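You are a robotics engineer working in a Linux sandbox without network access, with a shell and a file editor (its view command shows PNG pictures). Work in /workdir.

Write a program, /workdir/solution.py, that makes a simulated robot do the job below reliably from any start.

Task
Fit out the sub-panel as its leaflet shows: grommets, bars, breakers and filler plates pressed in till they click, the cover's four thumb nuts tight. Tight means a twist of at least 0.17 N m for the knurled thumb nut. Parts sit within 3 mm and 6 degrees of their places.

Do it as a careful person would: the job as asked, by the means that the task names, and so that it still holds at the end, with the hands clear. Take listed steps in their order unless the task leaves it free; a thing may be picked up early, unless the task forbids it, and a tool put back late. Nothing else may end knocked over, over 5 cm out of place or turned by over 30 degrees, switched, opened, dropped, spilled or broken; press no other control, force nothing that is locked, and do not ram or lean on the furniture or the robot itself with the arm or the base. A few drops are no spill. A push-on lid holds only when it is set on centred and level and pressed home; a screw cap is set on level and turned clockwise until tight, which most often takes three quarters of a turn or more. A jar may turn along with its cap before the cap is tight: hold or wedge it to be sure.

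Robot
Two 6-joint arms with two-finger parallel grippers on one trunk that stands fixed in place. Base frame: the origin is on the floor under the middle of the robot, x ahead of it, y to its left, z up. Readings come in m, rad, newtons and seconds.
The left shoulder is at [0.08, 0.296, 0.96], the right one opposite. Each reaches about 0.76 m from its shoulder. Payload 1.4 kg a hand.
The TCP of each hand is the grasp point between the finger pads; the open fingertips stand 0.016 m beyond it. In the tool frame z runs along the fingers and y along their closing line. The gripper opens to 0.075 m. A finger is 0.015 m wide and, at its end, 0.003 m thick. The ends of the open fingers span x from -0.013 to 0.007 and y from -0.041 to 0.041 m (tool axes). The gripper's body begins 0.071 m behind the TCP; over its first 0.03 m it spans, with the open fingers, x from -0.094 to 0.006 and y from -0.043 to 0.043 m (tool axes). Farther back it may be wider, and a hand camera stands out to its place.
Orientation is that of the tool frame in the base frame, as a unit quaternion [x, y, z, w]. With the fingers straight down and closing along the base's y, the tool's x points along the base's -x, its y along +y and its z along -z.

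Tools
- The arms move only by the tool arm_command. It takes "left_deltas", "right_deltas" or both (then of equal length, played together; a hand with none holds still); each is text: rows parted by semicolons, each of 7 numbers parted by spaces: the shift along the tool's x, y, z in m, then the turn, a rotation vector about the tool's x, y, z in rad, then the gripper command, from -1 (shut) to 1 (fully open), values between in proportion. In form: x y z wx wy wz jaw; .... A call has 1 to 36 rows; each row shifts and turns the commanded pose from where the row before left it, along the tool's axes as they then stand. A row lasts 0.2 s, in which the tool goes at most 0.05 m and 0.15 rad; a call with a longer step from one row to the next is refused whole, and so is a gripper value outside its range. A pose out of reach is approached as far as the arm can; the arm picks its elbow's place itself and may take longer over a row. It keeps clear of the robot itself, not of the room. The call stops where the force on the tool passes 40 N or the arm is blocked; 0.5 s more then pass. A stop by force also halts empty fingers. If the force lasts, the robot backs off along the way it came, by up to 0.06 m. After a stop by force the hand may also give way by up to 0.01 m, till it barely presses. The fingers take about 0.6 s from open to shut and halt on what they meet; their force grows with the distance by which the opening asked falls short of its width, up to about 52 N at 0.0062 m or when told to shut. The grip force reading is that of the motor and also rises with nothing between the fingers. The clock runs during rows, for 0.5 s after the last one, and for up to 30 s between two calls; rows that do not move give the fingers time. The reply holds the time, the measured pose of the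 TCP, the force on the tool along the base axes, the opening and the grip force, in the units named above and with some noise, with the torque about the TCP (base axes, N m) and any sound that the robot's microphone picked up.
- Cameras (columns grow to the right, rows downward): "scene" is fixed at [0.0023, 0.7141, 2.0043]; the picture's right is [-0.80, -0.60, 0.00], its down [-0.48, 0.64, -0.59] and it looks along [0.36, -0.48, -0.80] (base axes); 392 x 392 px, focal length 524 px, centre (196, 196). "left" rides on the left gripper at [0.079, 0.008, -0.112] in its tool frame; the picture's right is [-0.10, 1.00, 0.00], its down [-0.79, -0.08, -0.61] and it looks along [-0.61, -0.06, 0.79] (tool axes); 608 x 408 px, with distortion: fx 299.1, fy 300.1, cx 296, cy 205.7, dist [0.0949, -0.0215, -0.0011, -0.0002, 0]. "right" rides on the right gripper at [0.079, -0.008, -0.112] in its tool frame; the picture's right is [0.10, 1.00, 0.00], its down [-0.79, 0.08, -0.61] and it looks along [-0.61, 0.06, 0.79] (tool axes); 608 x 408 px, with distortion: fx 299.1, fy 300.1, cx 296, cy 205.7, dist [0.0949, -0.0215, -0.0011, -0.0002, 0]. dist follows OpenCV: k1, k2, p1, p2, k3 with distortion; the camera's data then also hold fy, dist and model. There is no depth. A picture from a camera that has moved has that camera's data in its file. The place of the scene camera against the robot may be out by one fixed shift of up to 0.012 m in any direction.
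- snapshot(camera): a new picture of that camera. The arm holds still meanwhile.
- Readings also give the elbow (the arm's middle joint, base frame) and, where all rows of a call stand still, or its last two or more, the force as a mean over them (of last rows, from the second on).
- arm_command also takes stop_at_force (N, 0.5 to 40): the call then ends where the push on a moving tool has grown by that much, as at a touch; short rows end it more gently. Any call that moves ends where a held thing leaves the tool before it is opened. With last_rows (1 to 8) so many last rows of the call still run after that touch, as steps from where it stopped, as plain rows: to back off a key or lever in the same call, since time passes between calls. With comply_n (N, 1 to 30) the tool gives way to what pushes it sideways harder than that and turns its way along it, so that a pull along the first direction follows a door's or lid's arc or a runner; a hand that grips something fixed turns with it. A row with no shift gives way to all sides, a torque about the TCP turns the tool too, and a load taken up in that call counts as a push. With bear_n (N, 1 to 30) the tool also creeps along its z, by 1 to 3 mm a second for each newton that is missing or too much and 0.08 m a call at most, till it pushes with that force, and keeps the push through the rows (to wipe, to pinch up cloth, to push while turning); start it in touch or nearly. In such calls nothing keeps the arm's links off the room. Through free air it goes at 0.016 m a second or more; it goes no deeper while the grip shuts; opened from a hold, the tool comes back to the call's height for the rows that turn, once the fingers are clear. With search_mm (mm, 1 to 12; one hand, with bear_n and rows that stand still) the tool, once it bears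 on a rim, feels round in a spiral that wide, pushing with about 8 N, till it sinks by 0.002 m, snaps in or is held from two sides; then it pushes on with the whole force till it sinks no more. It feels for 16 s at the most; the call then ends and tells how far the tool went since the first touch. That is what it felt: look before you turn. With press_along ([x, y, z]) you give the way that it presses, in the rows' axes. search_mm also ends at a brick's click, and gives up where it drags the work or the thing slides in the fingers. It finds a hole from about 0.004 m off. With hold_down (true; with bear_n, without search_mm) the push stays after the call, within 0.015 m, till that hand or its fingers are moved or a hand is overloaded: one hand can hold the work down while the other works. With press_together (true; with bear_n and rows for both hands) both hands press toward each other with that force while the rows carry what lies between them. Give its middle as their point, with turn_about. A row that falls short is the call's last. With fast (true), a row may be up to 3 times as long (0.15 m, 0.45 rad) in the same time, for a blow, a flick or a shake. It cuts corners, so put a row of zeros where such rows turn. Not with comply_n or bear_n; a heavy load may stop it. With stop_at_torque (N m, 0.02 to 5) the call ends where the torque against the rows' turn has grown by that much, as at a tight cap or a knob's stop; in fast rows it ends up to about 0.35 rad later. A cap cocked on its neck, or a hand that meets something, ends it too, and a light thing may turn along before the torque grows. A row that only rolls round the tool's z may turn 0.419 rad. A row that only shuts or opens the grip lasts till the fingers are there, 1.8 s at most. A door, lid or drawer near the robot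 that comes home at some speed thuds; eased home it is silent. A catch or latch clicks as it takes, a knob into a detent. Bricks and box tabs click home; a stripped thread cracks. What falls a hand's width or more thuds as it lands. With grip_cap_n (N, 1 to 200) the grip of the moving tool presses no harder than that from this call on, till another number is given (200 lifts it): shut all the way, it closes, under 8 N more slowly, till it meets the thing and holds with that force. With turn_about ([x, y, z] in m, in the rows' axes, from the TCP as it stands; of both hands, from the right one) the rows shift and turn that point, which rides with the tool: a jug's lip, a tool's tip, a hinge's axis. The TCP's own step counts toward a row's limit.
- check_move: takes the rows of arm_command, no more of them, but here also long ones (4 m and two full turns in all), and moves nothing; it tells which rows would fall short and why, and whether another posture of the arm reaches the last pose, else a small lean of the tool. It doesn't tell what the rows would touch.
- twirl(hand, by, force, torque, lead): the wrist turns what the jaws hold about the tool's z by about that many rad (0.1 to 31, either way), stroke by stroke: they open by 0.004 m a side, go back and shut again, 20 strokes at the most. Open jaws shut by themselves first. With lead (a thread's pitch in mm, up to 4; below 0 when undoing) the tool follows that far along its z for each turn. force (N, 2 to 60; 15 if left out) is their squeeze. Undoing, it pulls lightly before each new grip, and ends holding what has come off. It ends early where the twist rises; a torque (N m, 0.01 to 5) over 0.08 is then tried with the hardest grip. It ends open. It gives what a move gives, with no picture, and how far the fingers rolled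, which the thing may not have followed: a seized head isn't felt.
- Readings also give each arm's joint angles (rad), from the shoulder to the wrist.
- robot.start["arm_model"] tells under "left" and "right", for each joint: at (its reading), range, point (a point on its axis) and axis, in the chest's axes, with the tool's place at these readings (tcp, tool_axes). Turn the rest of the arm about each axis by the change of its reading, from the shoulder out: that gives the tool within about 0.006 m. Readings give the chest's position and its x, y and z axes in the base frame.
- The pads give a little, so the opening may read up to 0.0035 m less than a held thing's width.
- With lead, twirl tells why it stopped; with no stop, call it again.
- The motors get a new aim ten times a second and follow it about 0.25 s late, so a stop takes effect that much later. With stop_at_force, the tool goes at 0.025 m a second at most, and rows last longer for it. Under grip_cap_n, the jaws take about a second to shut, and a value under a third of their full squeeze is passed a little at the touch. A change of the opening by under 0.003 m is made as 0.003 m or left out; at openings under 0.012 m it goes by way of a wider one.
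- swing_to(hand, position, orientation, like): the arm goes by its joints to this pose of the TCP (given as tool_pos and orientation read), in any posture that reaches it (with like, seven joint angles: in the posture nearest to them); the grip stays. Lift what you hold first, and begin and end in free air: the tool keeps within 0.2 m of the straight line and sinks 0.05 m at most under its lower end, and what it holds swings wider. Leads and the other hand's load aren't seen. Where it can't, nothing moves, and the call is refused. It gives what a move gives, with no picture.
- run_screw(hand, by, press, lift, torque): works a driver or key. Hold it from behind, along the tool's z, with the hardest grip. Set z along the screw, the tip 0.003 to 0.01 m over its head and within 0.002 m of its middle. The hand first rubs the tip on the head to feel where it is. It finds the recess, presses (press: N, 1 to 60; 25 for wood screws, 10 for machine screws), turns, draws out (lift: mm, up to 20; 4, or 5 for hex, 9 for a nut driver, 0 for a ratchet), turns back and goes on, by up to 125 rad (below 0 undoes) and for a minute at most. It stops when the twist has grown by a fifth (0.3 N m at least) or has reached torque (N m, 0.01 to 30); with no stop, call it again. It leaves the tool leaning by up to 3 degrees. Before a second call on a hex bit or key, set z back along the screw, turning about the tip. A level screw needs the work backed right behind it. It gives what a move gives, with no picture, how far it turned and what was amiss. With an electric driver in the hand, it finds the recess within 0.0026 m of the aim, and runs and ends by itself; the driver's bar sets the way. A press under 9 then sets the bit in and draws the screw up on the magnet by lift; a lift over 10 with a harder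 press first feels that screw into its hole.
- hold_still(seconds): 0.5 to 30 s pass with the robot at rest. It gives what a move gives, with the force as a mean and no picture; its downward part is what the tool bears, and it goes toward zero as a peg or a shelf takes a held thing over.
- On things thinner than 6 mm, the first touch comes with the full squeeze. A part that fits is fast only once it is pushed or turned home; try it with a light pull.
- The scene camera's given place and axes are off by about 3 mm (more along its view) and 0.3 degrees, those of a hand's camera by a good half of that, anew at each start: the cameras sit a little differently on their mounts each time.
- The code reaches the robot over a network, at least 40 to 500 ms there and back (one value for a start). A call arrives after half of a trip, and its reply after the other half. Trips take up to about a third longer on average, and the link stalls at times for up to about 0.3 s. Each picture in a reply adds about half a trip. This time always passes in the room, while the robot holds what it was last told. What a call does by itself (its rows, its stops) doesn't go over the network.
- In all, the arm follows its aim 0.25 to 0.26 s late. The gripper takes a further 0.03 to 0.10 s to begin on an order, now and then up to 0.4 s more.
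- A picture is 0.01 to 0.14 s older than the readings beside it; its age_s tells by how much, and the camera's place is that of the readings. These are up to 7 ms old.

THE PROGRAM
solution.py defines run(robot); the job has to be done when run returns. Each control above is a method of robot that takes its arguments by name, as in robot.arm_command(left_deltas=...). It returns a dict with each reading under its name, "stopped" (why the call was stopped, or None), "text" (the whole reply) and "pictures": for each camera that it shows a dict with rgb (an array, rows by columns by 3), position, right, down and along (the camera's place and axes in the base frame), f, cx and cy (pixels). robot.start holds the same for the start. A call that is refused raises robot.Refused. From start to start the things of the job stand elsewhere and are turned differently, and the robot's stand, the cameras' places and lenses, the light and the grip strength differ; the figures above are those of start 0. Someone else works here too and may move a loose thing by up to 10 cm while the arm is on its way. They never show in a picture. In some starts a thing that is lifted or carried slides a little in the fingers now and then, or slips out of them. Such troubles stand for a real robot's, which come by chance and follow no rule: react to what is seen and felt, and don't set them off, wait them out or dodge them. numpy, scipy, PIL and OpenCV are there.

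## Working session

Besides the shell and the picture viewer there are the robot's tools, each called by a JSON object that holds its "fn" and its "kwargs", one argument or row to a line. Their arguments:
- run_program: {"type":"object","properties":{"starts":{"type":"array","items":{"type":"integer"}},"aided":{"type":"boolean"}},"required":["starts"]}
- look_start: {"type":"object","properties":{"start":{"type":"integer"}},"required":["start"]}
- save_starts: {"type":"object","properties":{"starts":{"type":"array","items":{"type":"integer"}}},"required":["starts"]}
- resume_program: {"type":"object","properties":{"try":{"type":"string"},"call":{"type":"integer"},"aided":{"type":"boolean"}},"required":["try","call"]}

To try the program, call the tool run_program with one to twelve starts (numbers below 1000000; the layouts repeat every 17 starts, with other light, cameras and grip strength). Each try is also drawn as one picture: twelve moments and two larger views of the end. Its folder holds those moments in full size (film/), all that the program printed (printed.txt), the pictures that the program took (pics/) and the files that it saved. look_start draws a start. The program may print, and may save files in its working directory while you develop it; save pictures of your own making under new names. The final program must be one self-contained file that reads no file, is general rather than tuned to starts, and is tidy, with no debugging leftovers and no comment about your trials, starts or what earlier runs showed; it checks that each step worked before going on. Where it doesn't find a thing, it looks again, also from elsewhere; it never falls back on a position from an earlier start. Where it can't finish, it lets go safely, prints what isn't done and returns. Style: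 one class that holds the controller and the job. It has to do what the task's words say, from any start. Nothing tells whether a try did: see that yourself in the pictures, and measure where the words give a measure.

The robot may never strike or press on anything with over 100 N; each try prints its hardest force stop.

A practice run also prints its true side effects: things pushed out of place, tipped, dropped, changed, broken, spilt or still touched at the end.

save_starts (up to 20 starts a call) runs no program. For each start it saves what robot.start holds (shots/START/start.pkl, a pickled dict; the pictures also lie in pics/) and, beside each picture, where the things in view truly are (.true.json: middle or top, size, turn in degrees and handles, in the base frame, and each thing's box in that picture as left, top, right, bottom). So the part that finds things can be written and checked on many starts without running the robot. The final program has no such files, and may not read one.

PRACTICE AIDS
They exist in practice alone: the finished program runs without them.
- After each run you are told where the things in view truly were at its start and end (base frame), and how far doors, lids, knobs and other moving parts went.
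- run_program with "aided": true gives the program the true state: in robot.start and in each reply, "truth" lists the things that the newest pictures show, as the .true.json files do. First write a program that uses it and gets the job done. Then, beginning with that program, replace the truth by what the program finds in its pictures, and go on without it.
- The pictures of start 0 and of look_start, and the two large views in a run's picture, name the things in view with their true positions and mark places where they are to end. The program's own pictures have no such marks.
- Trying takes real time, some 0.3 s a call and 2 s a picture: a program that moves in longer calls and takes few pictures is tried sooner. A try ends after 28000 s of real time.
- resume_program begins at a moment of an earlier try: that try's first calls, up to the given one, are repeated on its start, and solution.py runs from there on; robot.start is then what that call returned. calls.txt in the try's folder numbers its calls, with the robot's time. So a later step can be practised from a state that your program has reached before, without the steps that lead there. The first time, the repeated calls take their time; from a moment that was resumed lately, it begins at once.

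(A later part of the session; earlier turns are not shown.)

```bash
cd /workdir; cat src/g_find.py src/i_free.py
```

```text
    # ------------------------------------------------------------ finding the parts

    def scene(self, without=None):
        return [(TABLE, frame((0, 0, TABLE_Z))), (PANEL, self.panel)] + [
            (part.kind.model, part.pose) for part in self.parts if part is not without]

    def around(self, view, pose, without=None):
        """What may hide or border a thing at this pose, in the camera's frame."""
        back, toward = inv(view.pose), pose[:3, 3] - view.pose[:3, 3]
        things = self.scene(without)
        offsets = np.array([put(T, model.corners.mean(0)) for model, T in things]) - view.pose[:3, 3]
        reach = np.array([norm(model.high - model.low) / 2 + 0.09 for model, _ in things])
        near = norm(np.cross(offsets, toward / norm(toward))) < reach
        return [(model, back @ T) for (model, T), keep in zip(things, near) if keep]

    @staticmethod
    def total_gain(views, dots, poses):
        total = np.zeros(len(poses))
        for view in views:
            P = put(inv(view.pose), poses[:, :3, 3])
            seen = np.flatnonzero((np.abs(pixels(view, P) - view.size / 2) < view.size / 2 + 40).all(1) & (norm(P) < 0.65))
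            for some in np.array_split(seen, len(seen) * len(dots) // 100000 + 1):
                gain, area = gains(view, dots, poses[some])
                total[some] += gain - area
        return total

    def levels(self, spots):
        """The height on which a part would lie at each spot; only after a mishap can one lie on the panel."""
        if not self.mishaps:
            return np.full(spots.shape[:-1], TABLE_Z)
        heights, fixed = np.arange(0.1, 0, -0.001), [(part.kind.model, part.pose) for part in self.parts if part.fitted]
        filled = gaps(fixed + [(PANEL, self.panel)], spots[..., None, :] * (1, 1, 0) + np.outer(TABLE_Z + heights, UP)) < 0.0005
        return TABLE_Z + (filled * heights).max(-1)

    def surface(self, step, margin):
        """Spots all over the table, a little above it."""
        spots = put(self.panel, grid(np.arange(-0.54 - margin, 0.55 + margin, step), np.arange(-0.24 - margin, 0.2 + margin, step), [0]))
        return np.c_[spots[:, :2], self.levels(spots) + 0.012]

    @staticmethod
    def misfit(views, spots):
        """How badly what is known accounts for the pictures at each spot; 0.5 where none shows it."""
        total, count = np.full(len(spots), 5e-4), np.full(len(spots), 1e-3)
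        for view in views:
            P = put(inv(view.pose), spots)
            u, v = (pixels(view, P) / COARSE + 0.5).clip(0, np.array(view.depth.shape[::-1]) - 1).astype(int).T
            weight = (P[:, Z] < view.depth[v, u] + 0.003) * (P[:, Z] > 0) * (norm(P) < 0.65) / norm(P) ** 4
            total, count = total + weight * -view.known[v, u], count + weight
        return total / count

    def refine(self, views, offer):
        """Climb from a rough pose on the table to the best gain near it."""
        kind, (place, level) = offer.kind, np.split(twist(offer.pose @ inv(offer.rest.pose))[[X, Y, 5, Z]], [3])
        steps = grid((0, -0.5, 0.5), (0, -0.5, 0.5), np.array([0, -1, 1]) / kind.radius if offer.rest.turns else [0])
        for span in (1, 1, 0.5, 0.5, 0.25):
            places = place + span * kind.step * steps
            gain = self.total_gain(views, offer.rest.dots, flat_poses(places, level[0]) @ offer.rest.pose)
            place = places[gain.argmax()]
        offer.pose, offer.merit = flat_poses(place, level[0]) @ offer.rest.pose, gain.max()

    def fit_lying(self, view, part, closely=False):
        """Fit a part that lies on something level to one view's edges."""
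        prior = stiffness(0.005, (0.08, 0.08, 0.08 if part.kind.turns else 0.002), frame(part.kind.middle))
        prior += stiffness((1, 1, 0.002 if closely else 0.001), (0.005, 0.005, 9), frame(part.kind.middle) @ inv(part.pose * (1, 1, 1, 0) + np.diag((0, 0, 0, 1))))
        problem = view, part.kind.model, inv(view.pose) @ part.pose, self.around(view, part.pose, part), prior
        return seek(*problem) if closely else fit(*problem, (6, 3, 1.5))

    def recheck(self, view, part):
        """Set a lying part's pose as a close view shows it; gives how well they agree, or None if too little of it shows."""
        found = self.fit_lying(view, part)
        if found and found.score < 0.6:
            found = self.fit_lying(view, part, closely=True)
        if not found or found.count < len(part.kind.model.marks) / 14:
            return None
        middle, shift = put(part.pose, part.kind.middle), view.pose @ found.T @ inv(part.pose)
        log(f'   recheck {part.kind.name} {found.score:.2f} {found.count}/{len(part.kind.model.marks)}', ((put(shift, middle) - middle) * 1000).round(1), (twist(shift)[3:] * 1000).round())  #dbg
        if found.score > 0.35:
            part.pose = frame(put(shift, middle)) @ about(Z, twist(shift)[5]) @ frame(-middle) @ part.pose
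        return found.score

    @staticmethod
    def identify(views, part):
        """Tell by its colours whether a part is another of the same form or lies end for end; True if it was mistaken."""
        kinds = [part.kind] + [kind for kind in KINDS.values() if kind is not part.kind and np.allclose(kind.model.corners, part.kind.model.corners)]
        options = [(kind, part.pose @ about(Z, turn)) for kind in kinds for turn in (0, np.pi)[:1 + (kind.turns == 1)]]
        merits = np.array([sum(exact_gain(view, kind.model, pose) for view in views) for kind, pose in options])
        if len(options) > 1: log('   identify', part.kind.name, (merits - merits[0]).round())  #dbg
        if merits.max() > merits[0] + 40:
            part.kind, part.pose = options[merits.argmax()]
        return merits.max() > merits[0] + 40

    def read_paints(self, view, without=None):
        view.suits = rate_paints(self.locate(view))
        explain(view, self.scene(without))
        return view

    def loose(self):
        return [part for part in self.parts if not part.fitted and not any(part is hand.held for hand in self.hands)]

    def forget(self, part):
        log('FORGET', part.kind.name, put(part.pose, part.kind.middle).round(3))  #dbg
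        self.parts = [other for other in self.parts if other is not part]
        self.doubts.append(put(part.pose, part.kind.middle))

    def review(self, view, target):
        """Check a part and its neighbours against a new view, unless two searches have borne them out; True if they lie as was thought."""
        same = True
        for part in self.loose():
            if gaps([(part.kind.model, part.pose)], put(target.pose, target.kind.few[:, :3]), 0.07).min() < 0.06:
                score, middle = self.recheck(view, part), put(part.pose, part.kind.middle)
                doubtful = score is not None and score < 0.3 or part is target and not score
                if doubtful and sum(norm(middle - spot) < 0.005 for spot in self.doubts) < 2:
                    self.forget(part)
                    same = False
        return same

    def sharpen(self, views, part):
        """Set a lying part's pose from the edges in the nearest views; gives how well they agree with it."""
        kind, middle, seen = part.kind, put(part.pose, part.kind.middle), []
        for view in sorted(views, key=lambda view: norm(view.pose[:3, 3] - middle)):
            if len(seen) < 4 and np.abs(pixels(view, put(inv(view.pose), middle)) / view.size - 0.5).max() < 0.5 + kind.radius:
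                marks = outline(view, kind.model, inv(view.pose) @ part.pose, self.around(view, part.pose, part))
                seen += [(view, marks)] * (len(marks.idx) > len(kind.model.marks) / 14)
        if not seen:
            return 0
        for span, count, blur in ((0.004 + min(kind.radius, 0.05) / 5, 9, 2), (0.002, 3, 1.2)):
            steps = np.linspace(-span, span, count)
            moves = frame(middle) @ flat_poses(grid(steps, steps, steps[::2] / kind.radius * 0.8 if part.rest.turns else [0]), 0) @ frame(-middle)
            gain = sum(edge_gains(view, marks, inv(view.pose) @ moves @ part.pose, blur) for view, marks in seen)
            part.pose = moves[gain.argmax()] @ part.pose
        part.edge = gain.max() / len(seen)  #dbg
        middle, found = put(part.pose, kind.middle), [(0, 0, 0, 0, 1e-9)]
        for view, _ in seen:
            f = self.fit_lying(view, part)
            if f:
                shift = view.pose @ f.T @ inv(part.pose)
                found.append([*(put(shift, middle) - middle)[:2], twist(shift)[5], f.score, f.count / f.T[Z, 3] ** 2])
        found = np.array(found)
        part.scores = found[1:, 3]  #dbg
        x, y, yaw = np.average(found[:, :3], 0, found[:, 4] * found[:, 3] ** 4 + 1e-9)
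        part.pose = frame(middle + (x, y, 0)) @ about(Z, yaw) @ frame(-middle) @ part.pose
        return np.average(found[:, 3], 0, found[:, 4] * found[:, 3] + 1e-9)

    def find_parts(self, views):
        """Add the parts that are not yet known. The best offer is checked ever more closely till it is taken or dropped."""
        for view in views:
            self.read_paints(view)
        spots = self.surface(0.007, 0.04)
        for family in FAMILIES:
            seeds = spots[self.misfit(views, spots) > 1, :2]
            offers = [offer for kind in family if self.missing(kind) and len(seeds) for offer in self.offers(views, kind, seeds)]
            patience = 120 * sum(self.missing(kind) for kind in family)
            while offers and patience:
                patience -= 1
                best = offers.pop(np.argmax([offer.merit for offer in offers]))
                if best.stage == 0:
                    self.refine(views, best)
                elif best.stage == 1:
                    best.score = self.sharpen(views, best)
                    gain = max(self.total_gain(views, best.rest.dots, best.pose[None])[0], 1000 * (best.score - 0.75))
                    best.merit = gain * min(1, best.rest.odds * best.score / 0.78) ** 2
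                else:
                    self.identify(views, best)
                    log('found', best.kind.name, put(best.pose, best.kind.middle).round(3), f'{best.score:.2f} {best.merit:.0f}')  #dbg
                    self.parts.append(best)
                    for view in views:
                        explain(view, [(best.kind.model, best.pose)], afresh=False)
                    offers = [offer for offer in offers if self.missing(offer.kind) and not overlap(offer, best)]
                    continue
                best.stage += 1
                twin = any(o.kind is best.kind and o.stage >= best.stage and norm(twist(inv(o.pose) @ best.pose) * (1, 1, 1, 0.03, 0.03, 0.03)) < 0.003 for o in offers)
                if best.merit > 0 and best.score > 0.42 and not twin and not any(overlap(best, part) for part in self.parts):
                    offers.append(best)

    def missing(self, kind):
        return max(0, kind.count - sum(part.kind is kind for part in self.parts))

    def offers(self, views, kind, seeds):
        """Rough poses of a kind of part that suit the pictures better than those next to them."""
        seeds, found = np.unique(np.round(seeds / kind.step), axis=0) * kind.step, []
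        footprint = grid((-1, 1), (-1, 1), [0]) * (kind.model.high - kind.model.low).min() / 4
        levels = self.levels(np.c_[seeds, 0 * seeds[:, X]][:, None] + footprint).max(1)
        for rest in kind.landings if self.mishaps else kind.rests:
            yaws = np.arange(0, 2 * np.pi / rest.turns, min(0.35, 2 * kind.step / kind.radius)) if rest.turns else np.zeros(1)
            places = np.c_[np.repeat(seeds, len(yaws), 0), np.tile(yaws, len(seeds))]
            poses = flat_poses(places, np.repeat(levels, len(yaws))) @ rest.pose
            gain = np.zeros(len(poses))
            likely = self.total_gain(views, rest.key, poses) > 0 if kind.turns == 1 else gain == 0
            gain[likely] = self.total_gain(views, rest.few, poses[likely])
            while gain.max() > 0:
                i = gain.argmax()
                found.append(NS(kind=kind, rest=rest, pose=poses[i], merit=gain[i], stage=0, score=1, fitted=False))
                same_way = np.cos((places[:, 2] - places[i, 2]) * rest.turns) > 0.7
                gain[(norm(places[:, :2] - places[i, :2]) < 2.5 * kind.step) & same_way] = 0
        return found

    # ------------------------------------------------------------ freeing a part that no hand can take as it lies

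    def square_pick(self, part):
        return self.best_pick(part, None, 0, False)

    def rough_pick(self, part, count=9000):
        """A grip that meets its faces askew, which is good enough to lay a part elsewhere."""
        grips, own, best = grips_of(part.kind.name, True), [(part.kind.model, np.eye(4))], NS(value=0)
        grips, skew = subset(grips, self.random.integers(len(grips.tool), size=count)), self.random.uniform(-1, 1, (count, 3))
        skew *= (0.4, 0, 0.45)
        grips.tool = self.random.choice(spins(part.kind), count) @ grips.tool @ frame(PAD, skew) @ frame(-PAD)
        grips.extra, grips.worth = 0.018 * norm(skew), grips.worth * (1 - norm(skew) / 0.6).clip(0)
        for hand in self.hands:
            ease = self.ease(hand, part.pose[None], grips, self.obstacles(part))[0]
            for k in np.argsort(-ease * grips.worth)[:300]:
                grip = subset(grips, k)
                pads = PAD_POINTS + np.multiply.outer((-0.5, 0.5), [(0, grip.width - 0.004, 0)]) - 0.0015 * UP
                opened = HAND_POINTS + min(grip.width + grip.extra + 0.01, FULL_OPENING) * HAND_SPREAD
                if (ease[k] * grip.worth > max(best.value, 0.05) and (gaps(own, put(grip.tool, pads)) < 0).sum(1).min() > 5
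                        and gaps(own, put(grip.tool, opened)).min() > 0.002):
                    best = NS(value=ease[k] * grip.worth, hand=hand, part=part, grip=grip, ease=ease[k], pose=part.pose)
        return best

    def outlets(self, part):
        """Headings and lengths of the clear straight ways that bring a part to where it can be taken."""
        things, fixed, skin = self.obstacles(part), self.alone(self.obstacles, part), put(part.pose, part.kind.skin)
        grips = subset(grips_of(part.kind.name), np.flatnonzero(grips_of(part.kind.name).worth > 0.7)[::2])
        least, lengths = min(gaps(things[1:], skin).min(), 0.006) - 0.002, np.arange(0.01, 0.28, 0.01)
        for heading in twist(self.panel)[5] + np.radians(np.arange(0, 360, 22.5)):
            shifts = np.outer(lengths, about(Z, heading)[:3, X])
            clear = (gaps(things[1:], skin + shifts[:, None]).min(1) > least) & (self.inside(skin.mean(0) + shifts) > -0.04)
            for i in range(1, np.cumprod(clear).sum(), 2):
                poses = frame(shifts[i]) @ part.pose @ spins(part.kind)[::1 if part.kind.turns else 3]
                if any(self.ease(hand, poses, grips, fixed).max() > 0.45 for hand in self.hands):
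                    yield heading, lengths[i] + 0.01 * clear[min(i + 1, len(clear) - 1)]
                    break

    def pushers(self, sticks):
        """What can push: each hand's fingertips, or else the end of a stick that it can pick up."""
        for hand in self.hands:
            for width in () if sticks else (0, 0.011):
                yield NS(hand=hand, width=width, points=FINGER_TIPS + width * TIPS_SPREAD, mount=np.eye(4), ease=1, pick=None)
            for stick in sticks:
                grips, poses = grips_of(stick.kind.name, True), stick.pose @ spins(stick.kind)
                grips = subset(grips, put(grips.tool, PAD)[:, X] > 0.033)
                ease = self.ease(hand, poses, grips, self.obstacles(stick))
                able = np.argsort(-ease.max(0) * grips.worth)[:np.count_nonzero(ease.max(0) > 0.3)]
                for k in able[np.unique(grips.way[able], return_index=True)[1]]:
                    pick = NS(hand=hand, part=stick, grip=subset(grips, k), ease=ease[:, k].max(), pose=poses[ease[:, k].argmax()])
                    yield NS(hand=hand, width=grips.width[k], points=put(STICK, stick.kind.skin), mount=STICK @ grips.tool[k],
                             ease=pick.ease * grips.worth[k], pick=pick)

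    def best_push(self, part, sticks=()):
        """The stroke that promises best to push a part to where it can be taken."""
        best, outlets, skin, fronts = NS(value=0), list(self.outlets(part)), put(part.pose, part.kind.skin), {}
        for pusher in self.pushers(sticks) if outlets else ():
            hand, key = pusher.hand, pusher.points.tobytes()
            things = [thing for thing in self.obstacles(part) if not (pusher.pick and thing[1] is pusher.pick.part.pose)]
            fronts[key] = fronts.get(key) or pushing_poses(pusher.points, np.ptp(skin[:, Z]))
            for heading, length in outlets:
                way, middle = about(Z, heading)[:3, X], put(part.pose, part.kind.middle)
                behind = middle + way * (((skin - middle) @ way).min() - 0.006)
                poses = frame((*behind[:2], skin[:, Z].min())) @ about(Z, heading) @ fronts[key][0]
                score = self.varied(fronts[key][1]) * pusher.ease * 0.1 / (0.1 + length)
                for run in np.linspace(0, length + 0.006, 2 + int(length / 0.02)):
                    poses, score = poses[score > best.value], score[score > best.value]
                    moved = frame(way * run) @ poses
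                    postures = self.joints(hand, moved @ pusher.mount)
                    cap = np.sqrt(np.minimum(slack(hand.arm, postures) / 0.25, 1).clip(0)) * (moved[:, Z, :3] @ pusher.mount[:3, Z] < -0.2)
                    if not cap.any():
                        break
                    room = np.minimum(self.arm_room(hand, postures[cap > 0], things, pusher.width),
                                      gaps(things, put(moved[cap > 0], pusher.points)).min(1))
                    cap[cap > 0] *= np.interp(room, (0.0005, 0.003, 0.006), (0, 0.7, 1))
                    score = np.minimum(score, cap * pusher.ease * 0.1 / (0.1 + length))
                    share = (run / (length + 0.006)) ** 0.7 * (run > min(length, 0.03))
                    if score.max() * share > best.value:
                        best = NS(**vars(pusher), value=score.max() * share, part=part, start=poses[score.argmax()], shift=way * run)
        return best

    def swept(self, plan):
        """The shapes for which a plan needs room."""
        if not hasattr(plan, 'shift'):
            return hand_shapes(plan.grip.width + plan.grip.extra + 0.01, plan.pose @ plan.grip.tool)
        shapes = self.swept(plan.pick) if plan.pick else []
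        for move in frame(np.linspace(0, plan.shift, 2 + int(norm(plan.shift) / 0.015))):
            shapes += hand_shapes(plan.width, move @ plan.start @ plan.mount) + [(plan.part.kind.model, move @ plan.part.pose)]
        return shapes

    def push(self, plan):
        """Look closely at a part, push it along and look for it again."""
        hand, part, spot = plan.hand, plan.part, put(plan.part.pose, plan.part.kind.middle)
        log(f'PUSH {part.kind.name} {hand.name} value {plan.value:.2f}', spot.round(3), plan.shift.round(3), 'stick' if plan.pick else plan.width)  #dbg
        hand.jaw = -1
        if not self.inspect(hand, part, np.zeros((0, 6))):
            return
        start, mount = frame((put(part.pose, part.kind.middle) - spot) * (1, 1, 0)) @ plan.start, plan.mount
        if plan.pick:
            self.pick(plan.pick)
            if not hand.held:
                return
            mount = STICK @ hand.grip.tool
        else:
            self.set_jaw(hand, plan.width)
        if self.reach(hand, start @ mount, 0.009):
            for shift in np.linspace(0, plan.shift, 2 + int(norm(plan.shift) / 0.012))[1:8 if part.kind.turns else 12]:
                self.slide(hand, frame(shift) @ start @ mount, 0.005)
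                log('   pushed', (self.miss(hand, frame(shift) @ start @ mount) * 1000).round(1))  #dbg
                if norm(self.miss(hand, frame(shift) @ start @ mount)) > 0.012:
                    break
            part.pose = frame(shift * (1 - 0.006 / norm(shift))) @ part.pose
        self.withdraw(hand)
        if hand.held:
            self.put_down(hand, [(part.kind.model, part.pose)])
        self.forget(part)
        self.search(3, put(part.pose, part.kind.middle))

    def set_aside(self, plan, shapes=()):
        """Pick up a part as planned and lay it somewhere clear of these shapes."""
        log('ASIDE', plan.part.kind.name, plan.hand.name, f'value {plan.value:.2f} extra {plan.grip.extra * 1000:.0f}', put(plan.pose, plan.part.kind.middle).round(3))  #dbg
        self.pick(plan)
        if self.holder():
            self.put_down(self.holder(), shapes)

    def alone(self, planner, part, *more):
        """A plan made as if no other parts lay about."""
        known, self.parts = self.parts, [part, *more, *(other for other in self.parts if other.fitted)]
        plan, self.parts = planner(part), known
        return plan

    def make_room(self, plan):
        """Move one of the parts that are in the way of a plan; False if none can be moved."""
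        shapes, used = self.swept(plan), (plan.part, getattr(plan, 'pick', None) and plan.pick.part)
        others = [part for part in self.loose() if not any(part is own for own in used)]
        rooms = [gaps(shapes, put(part.pose, part.kind.skin)).min() for part in others]
        for i in np.argsort(rooms)[:np.count_nonzero(np.less(rooms, 0.008))]:
            for planner in (self.square_pick, self.rough_pick):
                aside = planner(others[i])
                if aside.value > 0.05:
                    self.set_aside(aside, shapes)
                    return True
        return False

    def free(self, parts, task=None):
        """Take one step toward getting at one of these parts, by the simplest means; False if none is of use."""
        sticks = [part for part in self.loose() if part.kind.name.endswith('bar') and not any(part is own for own in parts)]
        for part in parts if task else ():
            plan = self.alone(lambda part: self.choose(task, [part]), part)
            if plan.ease > 0.3 and self.make_room(plan):
                return True
        means = [(self.rough_pick, self.set_aside, []), (self.best_push, self.push, [])]
        for planner, act, more in means + [(lambda part: self.best_push(part, sticks), self.push, sticks)] * bool(sticks):
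            plan = max(map(planner, parts), key=lambda plan: plan.value, default=NS(value=0))
            if plan.value:
                act(plan)
                return True
            if any(plan.value and self.make_room(plan) for plan in (self.alone(planner, part, *more) for part in parts)):
                return True
        return False

    def gather(self):
        """Fetch the parts that lie out of reach while there is still a loose bar to do it with."""
        for count in range(24):
            if count % 4 == 0 and any(map(self.missing, KINDS.values())):
                self.search(8)
            if self.holder() or not self.free([part for part in self.loose() if self.alone(self.square_pick, part).value < 0.2]):
                break
```

```bash
cd /workdir; cat src/h_plan.py src/d_parts.py
```

```text
    # ------------------------------------------------------------ planning how to hold a part

    def obstacles(self, without=None):
        return self.scene(without) + self.bounds + [(TRUNK, np.eye(4))]

    def ease(self, hand, poses, grips, things, spare=0.01, doubt=0.0015, rise=0.04):
        """From 0 to 1 for each pose of a part and each grip: how well the hand gets there from above."""
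        down = -poses[:, Z, :3] @ grips.tool[:, :3, Z].T
        score, (i, k) = np.zeros(down.shape), np.nonzero(down > 0.35)
        tools = poses[i] @ grips.tool[k]
        reach = np.min([slack(hand.arm, self.joints(hand, lifted(tools, height))) for height in (0, rise)], 0)
        i, k, tools, reach = (a[reach > 0] for a in (i, k, tools, reach))
        room = self.arm_room(hand, self.joints(hand, lifted(tools, 0.003)), things, np.minimum((grips.width + grips.extra)[k] + spare, FULL_OPENING))
        least = -0.0005 if hand.held and len(grips.tool) == 1 else doubt
        roomy = np.interp(room - least, (0, 0.001 + 2 * doubt, 0.008), (0, 0.85, 1))
        score[i, k] = np.sqrt((reach / 0.35).clip(0, 1)) * (0.6 + 0.4 * down[i, k]) * roomy
        return score

    def varied(self, scores):
        """The more has gone wrong, the more a choice is left to chance."""
        return scores * self.random.uniform(0.7 ** self.mishaps, 1, np.shape(scores))

    def inside(self, spots):
        """How far spots lie within the table's edges."""
        return -(spots[..., :2] @ self.area[:, :2].T + self.area[:, 2]).max(-1)

    def stages(self, part, rest, shapes=()):
        """Free places on the table where a part can be laid thus to be taken anew, each with its yaws."""
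        things, kind = self.scene(part)[1:] + [(TRUNK, frame((0.02, 0, -0.06)))], part.kind
        spots = grid(np.arange(0.2, 0.75, 0.02), np.arange(-0.55, 0.55, 0.02), [TABLE_Z + 0.005])
        free = gaps(things, spots, 0.16) - 0.012 - (kind.model.high - kind.model.low)[:2].min() / 2
        free = np.min([free, 3 * self.inside(spots) - 0.3 * kind.radius, gaps(shapes, spots, 0.1) - 0.025], 0)
        free, places = free.clip(0, 0.04) / (0.2 + norm(spots[:, :2] - (0.35, 0))), []
        while len(places) < 12 and free.any():
            spot = spots[free.argmax()]
            free[norm(spots - spot) < (0.04 if kind.name == 'cover' else 0.07)] = 0
            poses = flat_poses(grid([spot[X]], [spot[Y]], np.radians(np.arange(0, 360, 15))), TABLE_Z) @ rest.pose
            skins = put(poses, kind.skin)
            poses = poses[(self.inside(skins).min(1) > -0.01 - 4 * kind.radius ** 2) & (gaps(things, skins).min(1) > 0.012)
                          & (gaps(self.bounds, skins, 0.05).min(1) > 0.04) & (gaps(shapes, skins).min(1) > 0.015)]
            places += [poses] * (len(poses) > 0)
        return places

    def lay_out(self, views):
        """Note how far the table is seen to go, and poses for handing over: best beside the panel, so that nothing can fall into it."""
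        spots = self.surface(0.02, 0)
        seen = [spots[self.misfit(views, spots) < 0.3], *(put(T, model.corners) for model, T in self.scene()[1:])]
        self.area = ConvexHull(np.vstack(seen)[:, :2]).equations
        back = max(put(inv(self.panel) @ T, model.corners)[:, Y].max() for model, T in self.scene()[1:])
        self.bounds = [(BACKDROP, self.panel @ frame((0, max(0, back - 0.19), 0)))]
        spots = grid(np.arange(0.28, 0.5, 0.02), np.arange(-0.2, 0.3, 0.02), [TABLE_Z])
        safety = np.minimum(gaps([(PANEL, self.panel)], spots, 0.07), self.inside(spots) + 0.02).clip(0, 0.07) / 0.07
        chosen = np.unique([np.argmax(safety - weight * norm(spots[:, :2] - (0.38, 0))) for weight in (2, 20)])
        self.meetings = NS(poses=frame(spots[chosen, None] + 0.2 * UP, ATTITUDES).reshape(-1, 4, 4),
                           worth=np.repeat(0.4 + 0.6 * safety[chosen], len(ATTITUDES)))

    def offering(self, hand, part, grips):
        """From 0 to 1 for each grip: how well a hand can hold a part thus at each of the poses for handing over."""
        score = np.zeros((len(grips.tool), len(self.meetings.poses)), np.float32)
        for row, tool in zip(score, grips.tool):
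            tools = self.meetings.poses @ (frame(-part.kind.middle) @ tool)
            able = (put(tools, WRIST.corners).min(1)[:, [X, Z]] > (0.15, TABLE_Z + 0.1)).all(1) & (tools[:, Y, Z] * hand.side < 0.1)
            postures = inverse(hand.arm, tools[able]) - hand.errors[6:12]
            ease = np.sqrt((slack(hand.arm, postures) / 0.35 - 0.15).clip(0, 1))
            ease[ease > 0] *= (self.limb_room(hand, postures[ease > 0], [(TRUNK, np.eye(4))]) / 0.015).clip(0, 1)
            row[able] = ease
        return score

    @staticmethod
    def apart(first, second, wanted):
        """From 0 to 1 for each pair of grips: how much room two hands on one part leave each other."""
        room = np.zeros((len(first.tool), len(second.tool)))
        for i, (tool, width) in enumerate(zip(first.tool, first.width)):
            k = np.flatnonzero(wanted[i] & (second.tool[:, :3, Z] @ tool[:3, Z] < 0.3))
            things = hand_shapes(width, tool)[:2] + hand_shapes(width + 0.012, tool)
            room[i, k] = hand_room(things, second.tool[k], np.minimum(second.width[k] + 0.012, FULL_OPENING))
        spread = norm(put(first.tool, BULK_POINTS[0])[:, None] - put(second.tool, BULK_POINTS[0]))
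        return ((room - 0.002) / 0.006).clip(0, 1) * ((spread - 0.1) / 0.07).clip(0.1, 1)

    def prospects(self, hand, part, grips, task, depth, memo):
        """For each grip: how well the part gets from there to its seat with so many changes of grip, and the next step."""
        if task is None:
            return np.ones(len(grips.tool)), [None] * len(grips.tool)
        things, full = self.obstacles(part), grips_of(part.kind.name)
        seats = self.panel @ task.seat @ spins(part.kind)
        score = np.zeros((len(seats), len(grips.tool)))
        score[:, grips.seats] = self.ease(hand, seats, subset(grips, grips.seats), things, 0.006, 0.0008, 0.04 + 0.04 * part.kind.name.endswith('breaker'))
        for failure in self.failures:
            score *= 1 - 0.75 * np.exp(-(norm(twist(inv(failure) @ seats[:, None] @ grips.tool)[..., 3:]) / 0.3) ** 2)
        value, steps = score.max(0), [NS(how='seat', pose=seats[i]) for i in score.argmax(0)]
        if not depth:
            return value, steps
        onward = {}
        for each in self.hands:
            if (each.name, depth) not in memo:
                memo[each.name, depth] = self.prospects(each, part, full, task, depth - 1, memo)[0] * full.worth
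            useful = np.argsort(-memo[each.name, depth])[:min(80, np.count_nonzero(memo[each.name, depth]))]
            onward[each.name] = subset(full, useful), memo[each.name, depth][useful]

        def offer(scores, step):
            for k in np.flatnonzero(scores > value):
                value[k], steps[k] = scores[k], step(k)

        takes, worth = onward[self.other(hand).name]
        if part.kind.name != 'cover' and len(worth):
            takes.tool = about(Z, 0 if part.kind.turns else QUARTER) @ takes.tool
            mine, its = self.offering(hand, part, grips) * self.varied(self.meetings.worth), self.offering(self.other(hand), part, takes)
            pairs = np.array([(its[:, row > 0] * row[row > 0]).max(1, initial=0) for row in mine]) * worth
            pairs *= (0.6 if part.kind.radius > 0.035 else 0.2) * self.apart(grips, takes, pairs > np.maximum(value[:, None] / 0.6, 0.01))
            offer(pairs.max(1), lambda k: NS(how='hand over', grip=subset(takes, pairs[k].argmax()), pose=self.meetings.poses[
                (mine[k] * its[pairs[k].argmax()]).argmax()] @ frame(-part.kind.middle)))
        rests = part.kind.rests[:(value.max() < 0.4) * (1 if depth < 2 else 9)]
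        for i, rest in enumerate(rests):
            memo[i] = memo[i] if i in memo else self.stages(part, rest)
        for poses in (poses for i in range(len(rests)) for poses in memo[i]):
            after = np.max([(self.ease(each, poses, onward[each.name][0], things) * onward[each.name][1]).max(1, initial=0)
                            for each in self.hands], 0)
            if after.any():
                best = np.argsort(-after)[:np.count_nonzero(after)]
                poses, after = (poses[best], after[best, None]) if part.kind.turns else (poses, after.max())
                score = 0.5 * self.ease(hand, poses, grips, things) * self.varied(after)
                offer(score.max(0), lambda k: NS(how='stand', pose=poses[score[:, k].argmax()]))
        return value, steps

    def best_pick(self, part, task, depth, every):
        """The hand and grip to take a part with, and how well the whole way to its seat promises to go."""
        grips, poses, best, memo = grips_of(part.kind.name, every), part.pose @ spins(part.kind), NS(value=0), {}
        for hand in self.hands:
            score = self.ease(hand, poses, grips, self.obstacles(part)) * grips.worth
            able = np.argsort(-score.max(0))[:np.count_nonzero(score.any(0))]
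            able = able[np.unique(grips.way[able], return_index=True)[1]]
            if len(able):
                value, steps = self.prospects(hand, part, subset(grips, able), task, depth, memo)
                value *= self.varied(score.max(0)[able])
                k = value.argmax()
                if value[k] > best.value:
                    best = NS(value=value[k], hand=hand, part=part, grip=subset(grips, able[k]), step=steps[k],
                              ease=score.max(0)[able[k]] / grips.worth[able[k]],
                              pose=poses[score[:, able[k]].argmax()])
        return best


def breaker_shape(paint, poles):
    more = PITCH * (poles - 1)
    toggle = [(x * (9 + more / 2 - a), y * (4.5 - b) - 2.5, z) for x, y in grid((-1, 1), (-1, 1))
              for a, b, z in ((0, 0.5, 64.7), (0.5, 0, 64.7), (0, 0.5, 74.5), (0.5, 0, 74.5), (0.5, 0.5, 75))]
    solids = [box('black', 24.3 + more, 74, (8.7, 50)), box('black', 24.3 + more, 45.6, (50, 64.7)),
              solid(paint, toggle, step=2), box(paint, 21.4 + more, (8.7, 20.8), (64.7, 64.8), step=2)]
    for x in (np.arange(poles) - (poles - 1) / 2) * PITCH:
        solids += [box('black', (x - 9.95, x + 9.95), 66.8, (0, 8.7), foot=2),
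                   rod('brass', (x, -30.8), 8.4, (50, 51), sides=12),
                   box('metal', (x - 5.6, x + 5.6), (-37.2, -37), (29.9, 42.1))]
    return shape(solids)


def bar_shape(paint):
    solids = [box(paint, 90, 16.2, (0, 10), step=2), box('metal', 85.3, 10.6, (10, 21.7), step=2)]
    for x in (np.arange(8) - 3.5) * 10.43:
        solids += [rod('black', (x, 16), 4.9, (-5.4, 5.4), Y, 8), rod('metal', (x, 0), 6, (21.7, 22), sides=8, edges=False)]
    return shape(solids)


def grommet_shape():
    return shape([rod('white', (0, 0), (18, 21.1), (0, 1.9), sides=24), rod('white', (0, 0), 21.1, (1.9, 9), sides=24),
                  rod('white', (0, 0), 27, (9, 21), sides=32), rod('black', (0, 0), 13.6, (21, 21.1))])


def nut_shape():
    return shape([rod('metal', (0, 0), 14.7, (0, 5)), rod('metal', (0, 0), 24, (5, 15), sides=32),
                  rod('black', (0, 0), 6.6, (15, 15.1))])


def filler_shape():
    return shape([box('black', 24.2, 47.6, (0, 7), foot=1.7, step=2), box('black', 25, 54, (7, 9), step=2),
                  box('black', 11, 28.8, (9, 19), top=0.8, step=2)])


def cover_shape():
    sheet, print_ = (0, 1.5), (1.5, 1.6)
    solids = [box('steel', x, y, sheet, step=5) for x, y in ((330, (-105, -6.6)), (330, (42.8, 105)),
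                                                             ((-165, -132.1), (-6.6, 42.8)), ((132.1, 165), (-6.6, 42.8)))]
    solids += [box('black', 68.3, (-36.6, -23.1), (1.5, 22), top=1.8), box('yellow', 150.1, (66.4, 82.4), print_, step=4),
               box('white', 200.7, (-90.3, -54.2), print_, step=4)]
    return shape(solids + [rod('wood', at, 8.9, print_, sides=12) for at in STUDS])


def lit(dots, pose):
    """The dots that can show when a part rests thus; the shaded sides of light things tell little."""
    up = dots[:, 3:6] @ pose[Z, :3]
    weight = np.where((up > 0.5) | ~np.isin(dots[:, 6], [PAINT['white'], PAINT['metal']]), 1, 0.3)
    return np.c_[dots[:, :7], dots[:, 7] * weight][up > -0.5]


def kind(name, model, count, turns, ways, falls):
    """turns: how many yaws look alike (0: all); ways, falls: turns in degrees to how it is laid out and how it may land."""
    corners = np.vstack([s.pts for s in model.solids])
    middle = (model.low + model.high) / 2
    radius = norm((corners - middle)[:, :2]).max()
    dots, few = speckles(model, 60 + 5000 * radius), speckles(model, 1600 * radius)
    poses = [frame(turn=np.radians([*turn, 0])) @ frame(-middle) for turn in [(0, 0)] + ways + falls]
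    rests = [NS(pose=lifted(T, -put(T, corners)[:, Z].min()), dots=lit(dots, T), few=lit(few, T), odds=1 if i <= len(ways) else 0.85,
                key=lit(dots[np.isin(dots[:, 6], COLOURS)][::4], T), turns=turns if i <= len(ways) or T[Z, Z] < -0.99 else 1)
             for i, T in enumerate(poses)]
    return NS(name=name, model=model, count=count, turns=turns, rests=rests[:1 + len(ways)], landings=rests, middle=middle,
              radius=radius, few=few, skin=shell(model.solids, radius / 7), step=max(0.007, radius / 10))


ON_SIDES, ON_EDGES, UPSIDE_DOWN = [(0, 90), (0, -90)], [(90, 0), (-90, 0)], [(180, 0)]
KINDS = {k.name: k for k in (
    kind('cover', cover_shape(), 1, 1, [], []),
    kind('30 A breaker', breaker_shape('green', 2), 1, 1, ON_SIDES, ON_EDGES + [(133, 0), (-133, 0), (-154, 0)]),
    kind('20 A breaker', breaker_shape('red', 1), 3, 1, ON_SIDES, ON_EDGES),
    kind('15 A breaker', breaker_shape('blue', 1), 3, 1, ON_SIDES, ON_EDGES),
    kind('neutral bar', bar_shape('white'), 1, 2, ON_EDGES, UPSIDE_DOWN),
    kind('ground bar', bar_shape('green'), 1, 2, ON_EDGES, UPSIDE_DOWN),
    kind('filler plate', filler_shape(), 2, 2, [], UPSIDE_DOWN + [(0, 90), (0, 125)]),
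    kind('grommet', grommet_shape(), 3, 0, [], UPSIDE_DOWN + [(90, 0)]),
    kind('thumb nut', nut_shape(), 4, 0, [], UPSIDE_DOWN + [(90, 0)]))}
FAMILIES = [[kind for name, kind in KINDS.items() if name.endswith(ends)]
            for ends in ('cover', 'breaker', ('bar', 'plate'), ('grommet', 'nut'))]


def sites_of(name):
    """Boxes whose faces the pads can take, each with its closing axis. A part is seated only by the first."""
    if name.endswith('breaker'):
        more = PITCH * name.startswith('30')
        toggle = 18 + more, (-7.5, 2.5), (64.7, 75)
        return [(X, *toggle), (Y, *toggle), (Y, 24.3 + more, 45.6, (50, 64.7)), (X, 24.3 + more, 74, (8.7, 50)),
                *((Z, 19.9 + more, span, (0, top)) for span, top in (((23, 33), 50), ((-33, -23), 50), ((6, 22), 64.7), ((-22, -9), 64.7)))]
    if name.endswith('bar'):
        return [(Y, span, 10.6, (10, 21.7)) for span in (14, (20, 40))] + [(Z, span, 10.6, (0, 22)) for span in (16, (22, 42))]
    return {'cover': [(Y, span, (-36.6, -23.1), (1.5, 22)) for span in (18, (14, 33), (-33, -14))],
            'filler plate': [(X, 11, 14, (9, 19)), (X, 25, 30, (0, 9)), (Y, 16, 54, (0, 9)), (Z, 25, (17, 27), (0, 9))],
            'grommet': [(Y, 4, 27, (9, 21))], 'thumb nut': [(Y, 4, 24, (5, 15))]}[name]


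@lru_cache
def grips_of(name, every=False):
    """For each site and each way to come at it, the tool's pose on the part that holds best, or every one that holds."""
    kind, rows = KINDS[name], []
    part = [(kind.model, np.eye(4))]
    for i, (axis, *spans) in enumerate(sites_of(name)):
        site = box('hand', *spans, edges=False)
        middle, half = (site.low + site.high) / 2, (site.high - site.low) / 2
        width, plane = 2 * half[axis], np.arange(3) != axis
        shifts = grid(*[np.linspace(-1, 1, 9) * (half[k] + 0.003) if k != axis else [0] for k in range(3)])
        closing = {X: about(Z, QUARTER), Y: np.eye(4), Z: about(X, QUARTER)}[axis]
        for angle, flip in grid(np.radians(np.arange(0, 360, 6 if i in (0, 1, 2) else 12)), (0, np.pi) if kind.turns == 1 or i else (0,)):
            tools = frame(middle + shifts) @ closing @ about(Y, angle) @ about(Z, flip) @ frame(-PAD)
            pads, way = put(tools, PAD_POINTS) - middle, tools[0, :3, Z]
            touch = (np.abs(pads) < half + 3e-4)[..., plane].all(-1)
            hold = np.sqrt(np.minimum(touch.sum(1) / (60 if kind.turns else 10), 1)) - 12 * norm(shifts)
            low, high = (kind.model.low, kind.model.high) if i else (site.low, site.high)
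            beyond = (pads + middle > high - 0.0015) & (way > 0.4) | (pads + middle < low + 0.0015) & (way < -0.4)
            hold[beyond[..., plane if i else [Z]].any((1, 2))] = 0
            able = np.flatnonzero(hold > 0.3)
            room = gaps(part, put(tools[able], FINGER_TIPS + (width + 0.008) * TIPS_SPREAD)).min(-1)
            hold = np.minimum(hold[able] + 0.15, 1) * np.interp(room, (0.0013, 0.0035), (0.7, 1), left=0) + 0.01 * hold[able]
            for k in np.flatnonzero(hold > 0.3)[::2] if every else np.argsort(-hold)[:int(hold.any())]:
                if hold[k] > 0.1 and gaps(part, put(tools[able[k]], HAND_POINTS + (width + 0.01) * HAND_SPREAD)).min() > 0.0013:
                    rows.append((tools[able[k]], width, 0.0, hold[k], i == 0 and way[Z] < -0.45, 100 * i + 10 * flip + angle))
    return NS(**dict(zip(('tool', 'width', 'extra', 'worth', 'seats', 'way'), map(np.array, zip(*rows)))))


def subset(grips, which):
    return NS(**{key: np.asarray(value)[which] for key, value in vars(grips).items()})


def spins(kind):
    """The turns that leave a part looking the same."""
    return about(Z, np.linspace(0, 2 * np.pi, kind.turns or 36, endpoint=False))


# A bar serves as a stick when it is held by its +x end; in the stick's frame, as in the tool's, z runs to the tip.
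STICK = about(Y, QUARTER)


def pushing_poses(points, height):
    """Poses at which the tip of a thing with these points pushes along x at the origin, and how well its front suits."""
    yaw, pitch, roll = np.radians(grid(np.arange(0, 360, 90), np.arange(-60, 61, 10), np.arange(-60, 61, 5))).T
    poses = np.concatenate([about(Z, yaw + np.radians(more)) @ about(X, roll) @ about(Y, np.pi + pitch) for more in (0, -7, 7)])
    P = put(poses, points[points[:, Z] > points[:, Z].max() - 0.031])
    above = P[..., Z] - P[..., Z].min(1, keepdims=True)
    lead, foot = (np.where(above < band, P[..., X], -9) for band in (height - 0.006, 0.003))
    front = lead > lead.max(1, keepdims=True) - 0.0015
    left, right = np.where(front, P[..., Y], -9).max(1), np.where(front, P[..., Y], 9).min(1)
    able = (left - right > 0.007) & (lead.max(1) - foot.max(1) < 0.005)
    shifts = [np.c_[-lead.max(1), (left - right - 0.007) * side / 2 - (left + right) / 2, 0.0065 - P[..., Z].min(1)] for side in (0, -0.7, 0.7)]
    suits = np.outer((1, 0.6, 0.6), np.minimum(left - right, 0.018)[able] / 0.018)
    return np.concatenate([(frame(shift) @ poses)[able] for shift in shifts]), suits.ravel()


def task(name, place, *at):
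    return NS(kind=KINDS[name], place=place, seat=frame(np.array(at) / 1000))


def slot(number):
    return (number - 5.5) * PITCH, SLOT_Y


LEAFLET = [*(task('grommet', f'hole {i + 1}', *at, -8.7) for i, at in enumerate(HOLES)),
           task('neutral bar', 'the white seat', -SEAT_X, SEAT_Y, 2.5), task('ground bar', 'the green seat', SEAT_X, SEAT_Y, 2.5),
           task('30 A breaker', 'slots 1 and 2', *slot(1.5), SLOT_Z),
           *(task('20 A breaker', f'slot {n}', *slot(n), SLOT_Z) for n in (3, 5, 6)),
           *(task('15 A breaker', f'slot {n}', *slot(n), SLOT_Z) for n in (4, 7, 8)),
           task('cover', 'the studs', 0, 0, RIM),
           *(task('thumb nut', f'stud {i + 1}', *at, RIM + 1.5) for i, at in enumerate(STUDS)),
           *(task('filler plate', f'slot {n}', *slot(n), RIM - 6) for n in (9, 10))]


def overlap(a, b):
    """Whether two parts would take up the same room."""
    near = norm(a.pose[:3, 3] - b.pose[:3, 3]) < 2 * (a.kind.radius + b.kind.radius)
    return near and any((gaps([(other.kind.model, other.pose)], put(one.pose, one.kind.few[:, :3])) < 0.001).mean() > 0.2
                        for one, other in ((a, b), (b, a)))
```

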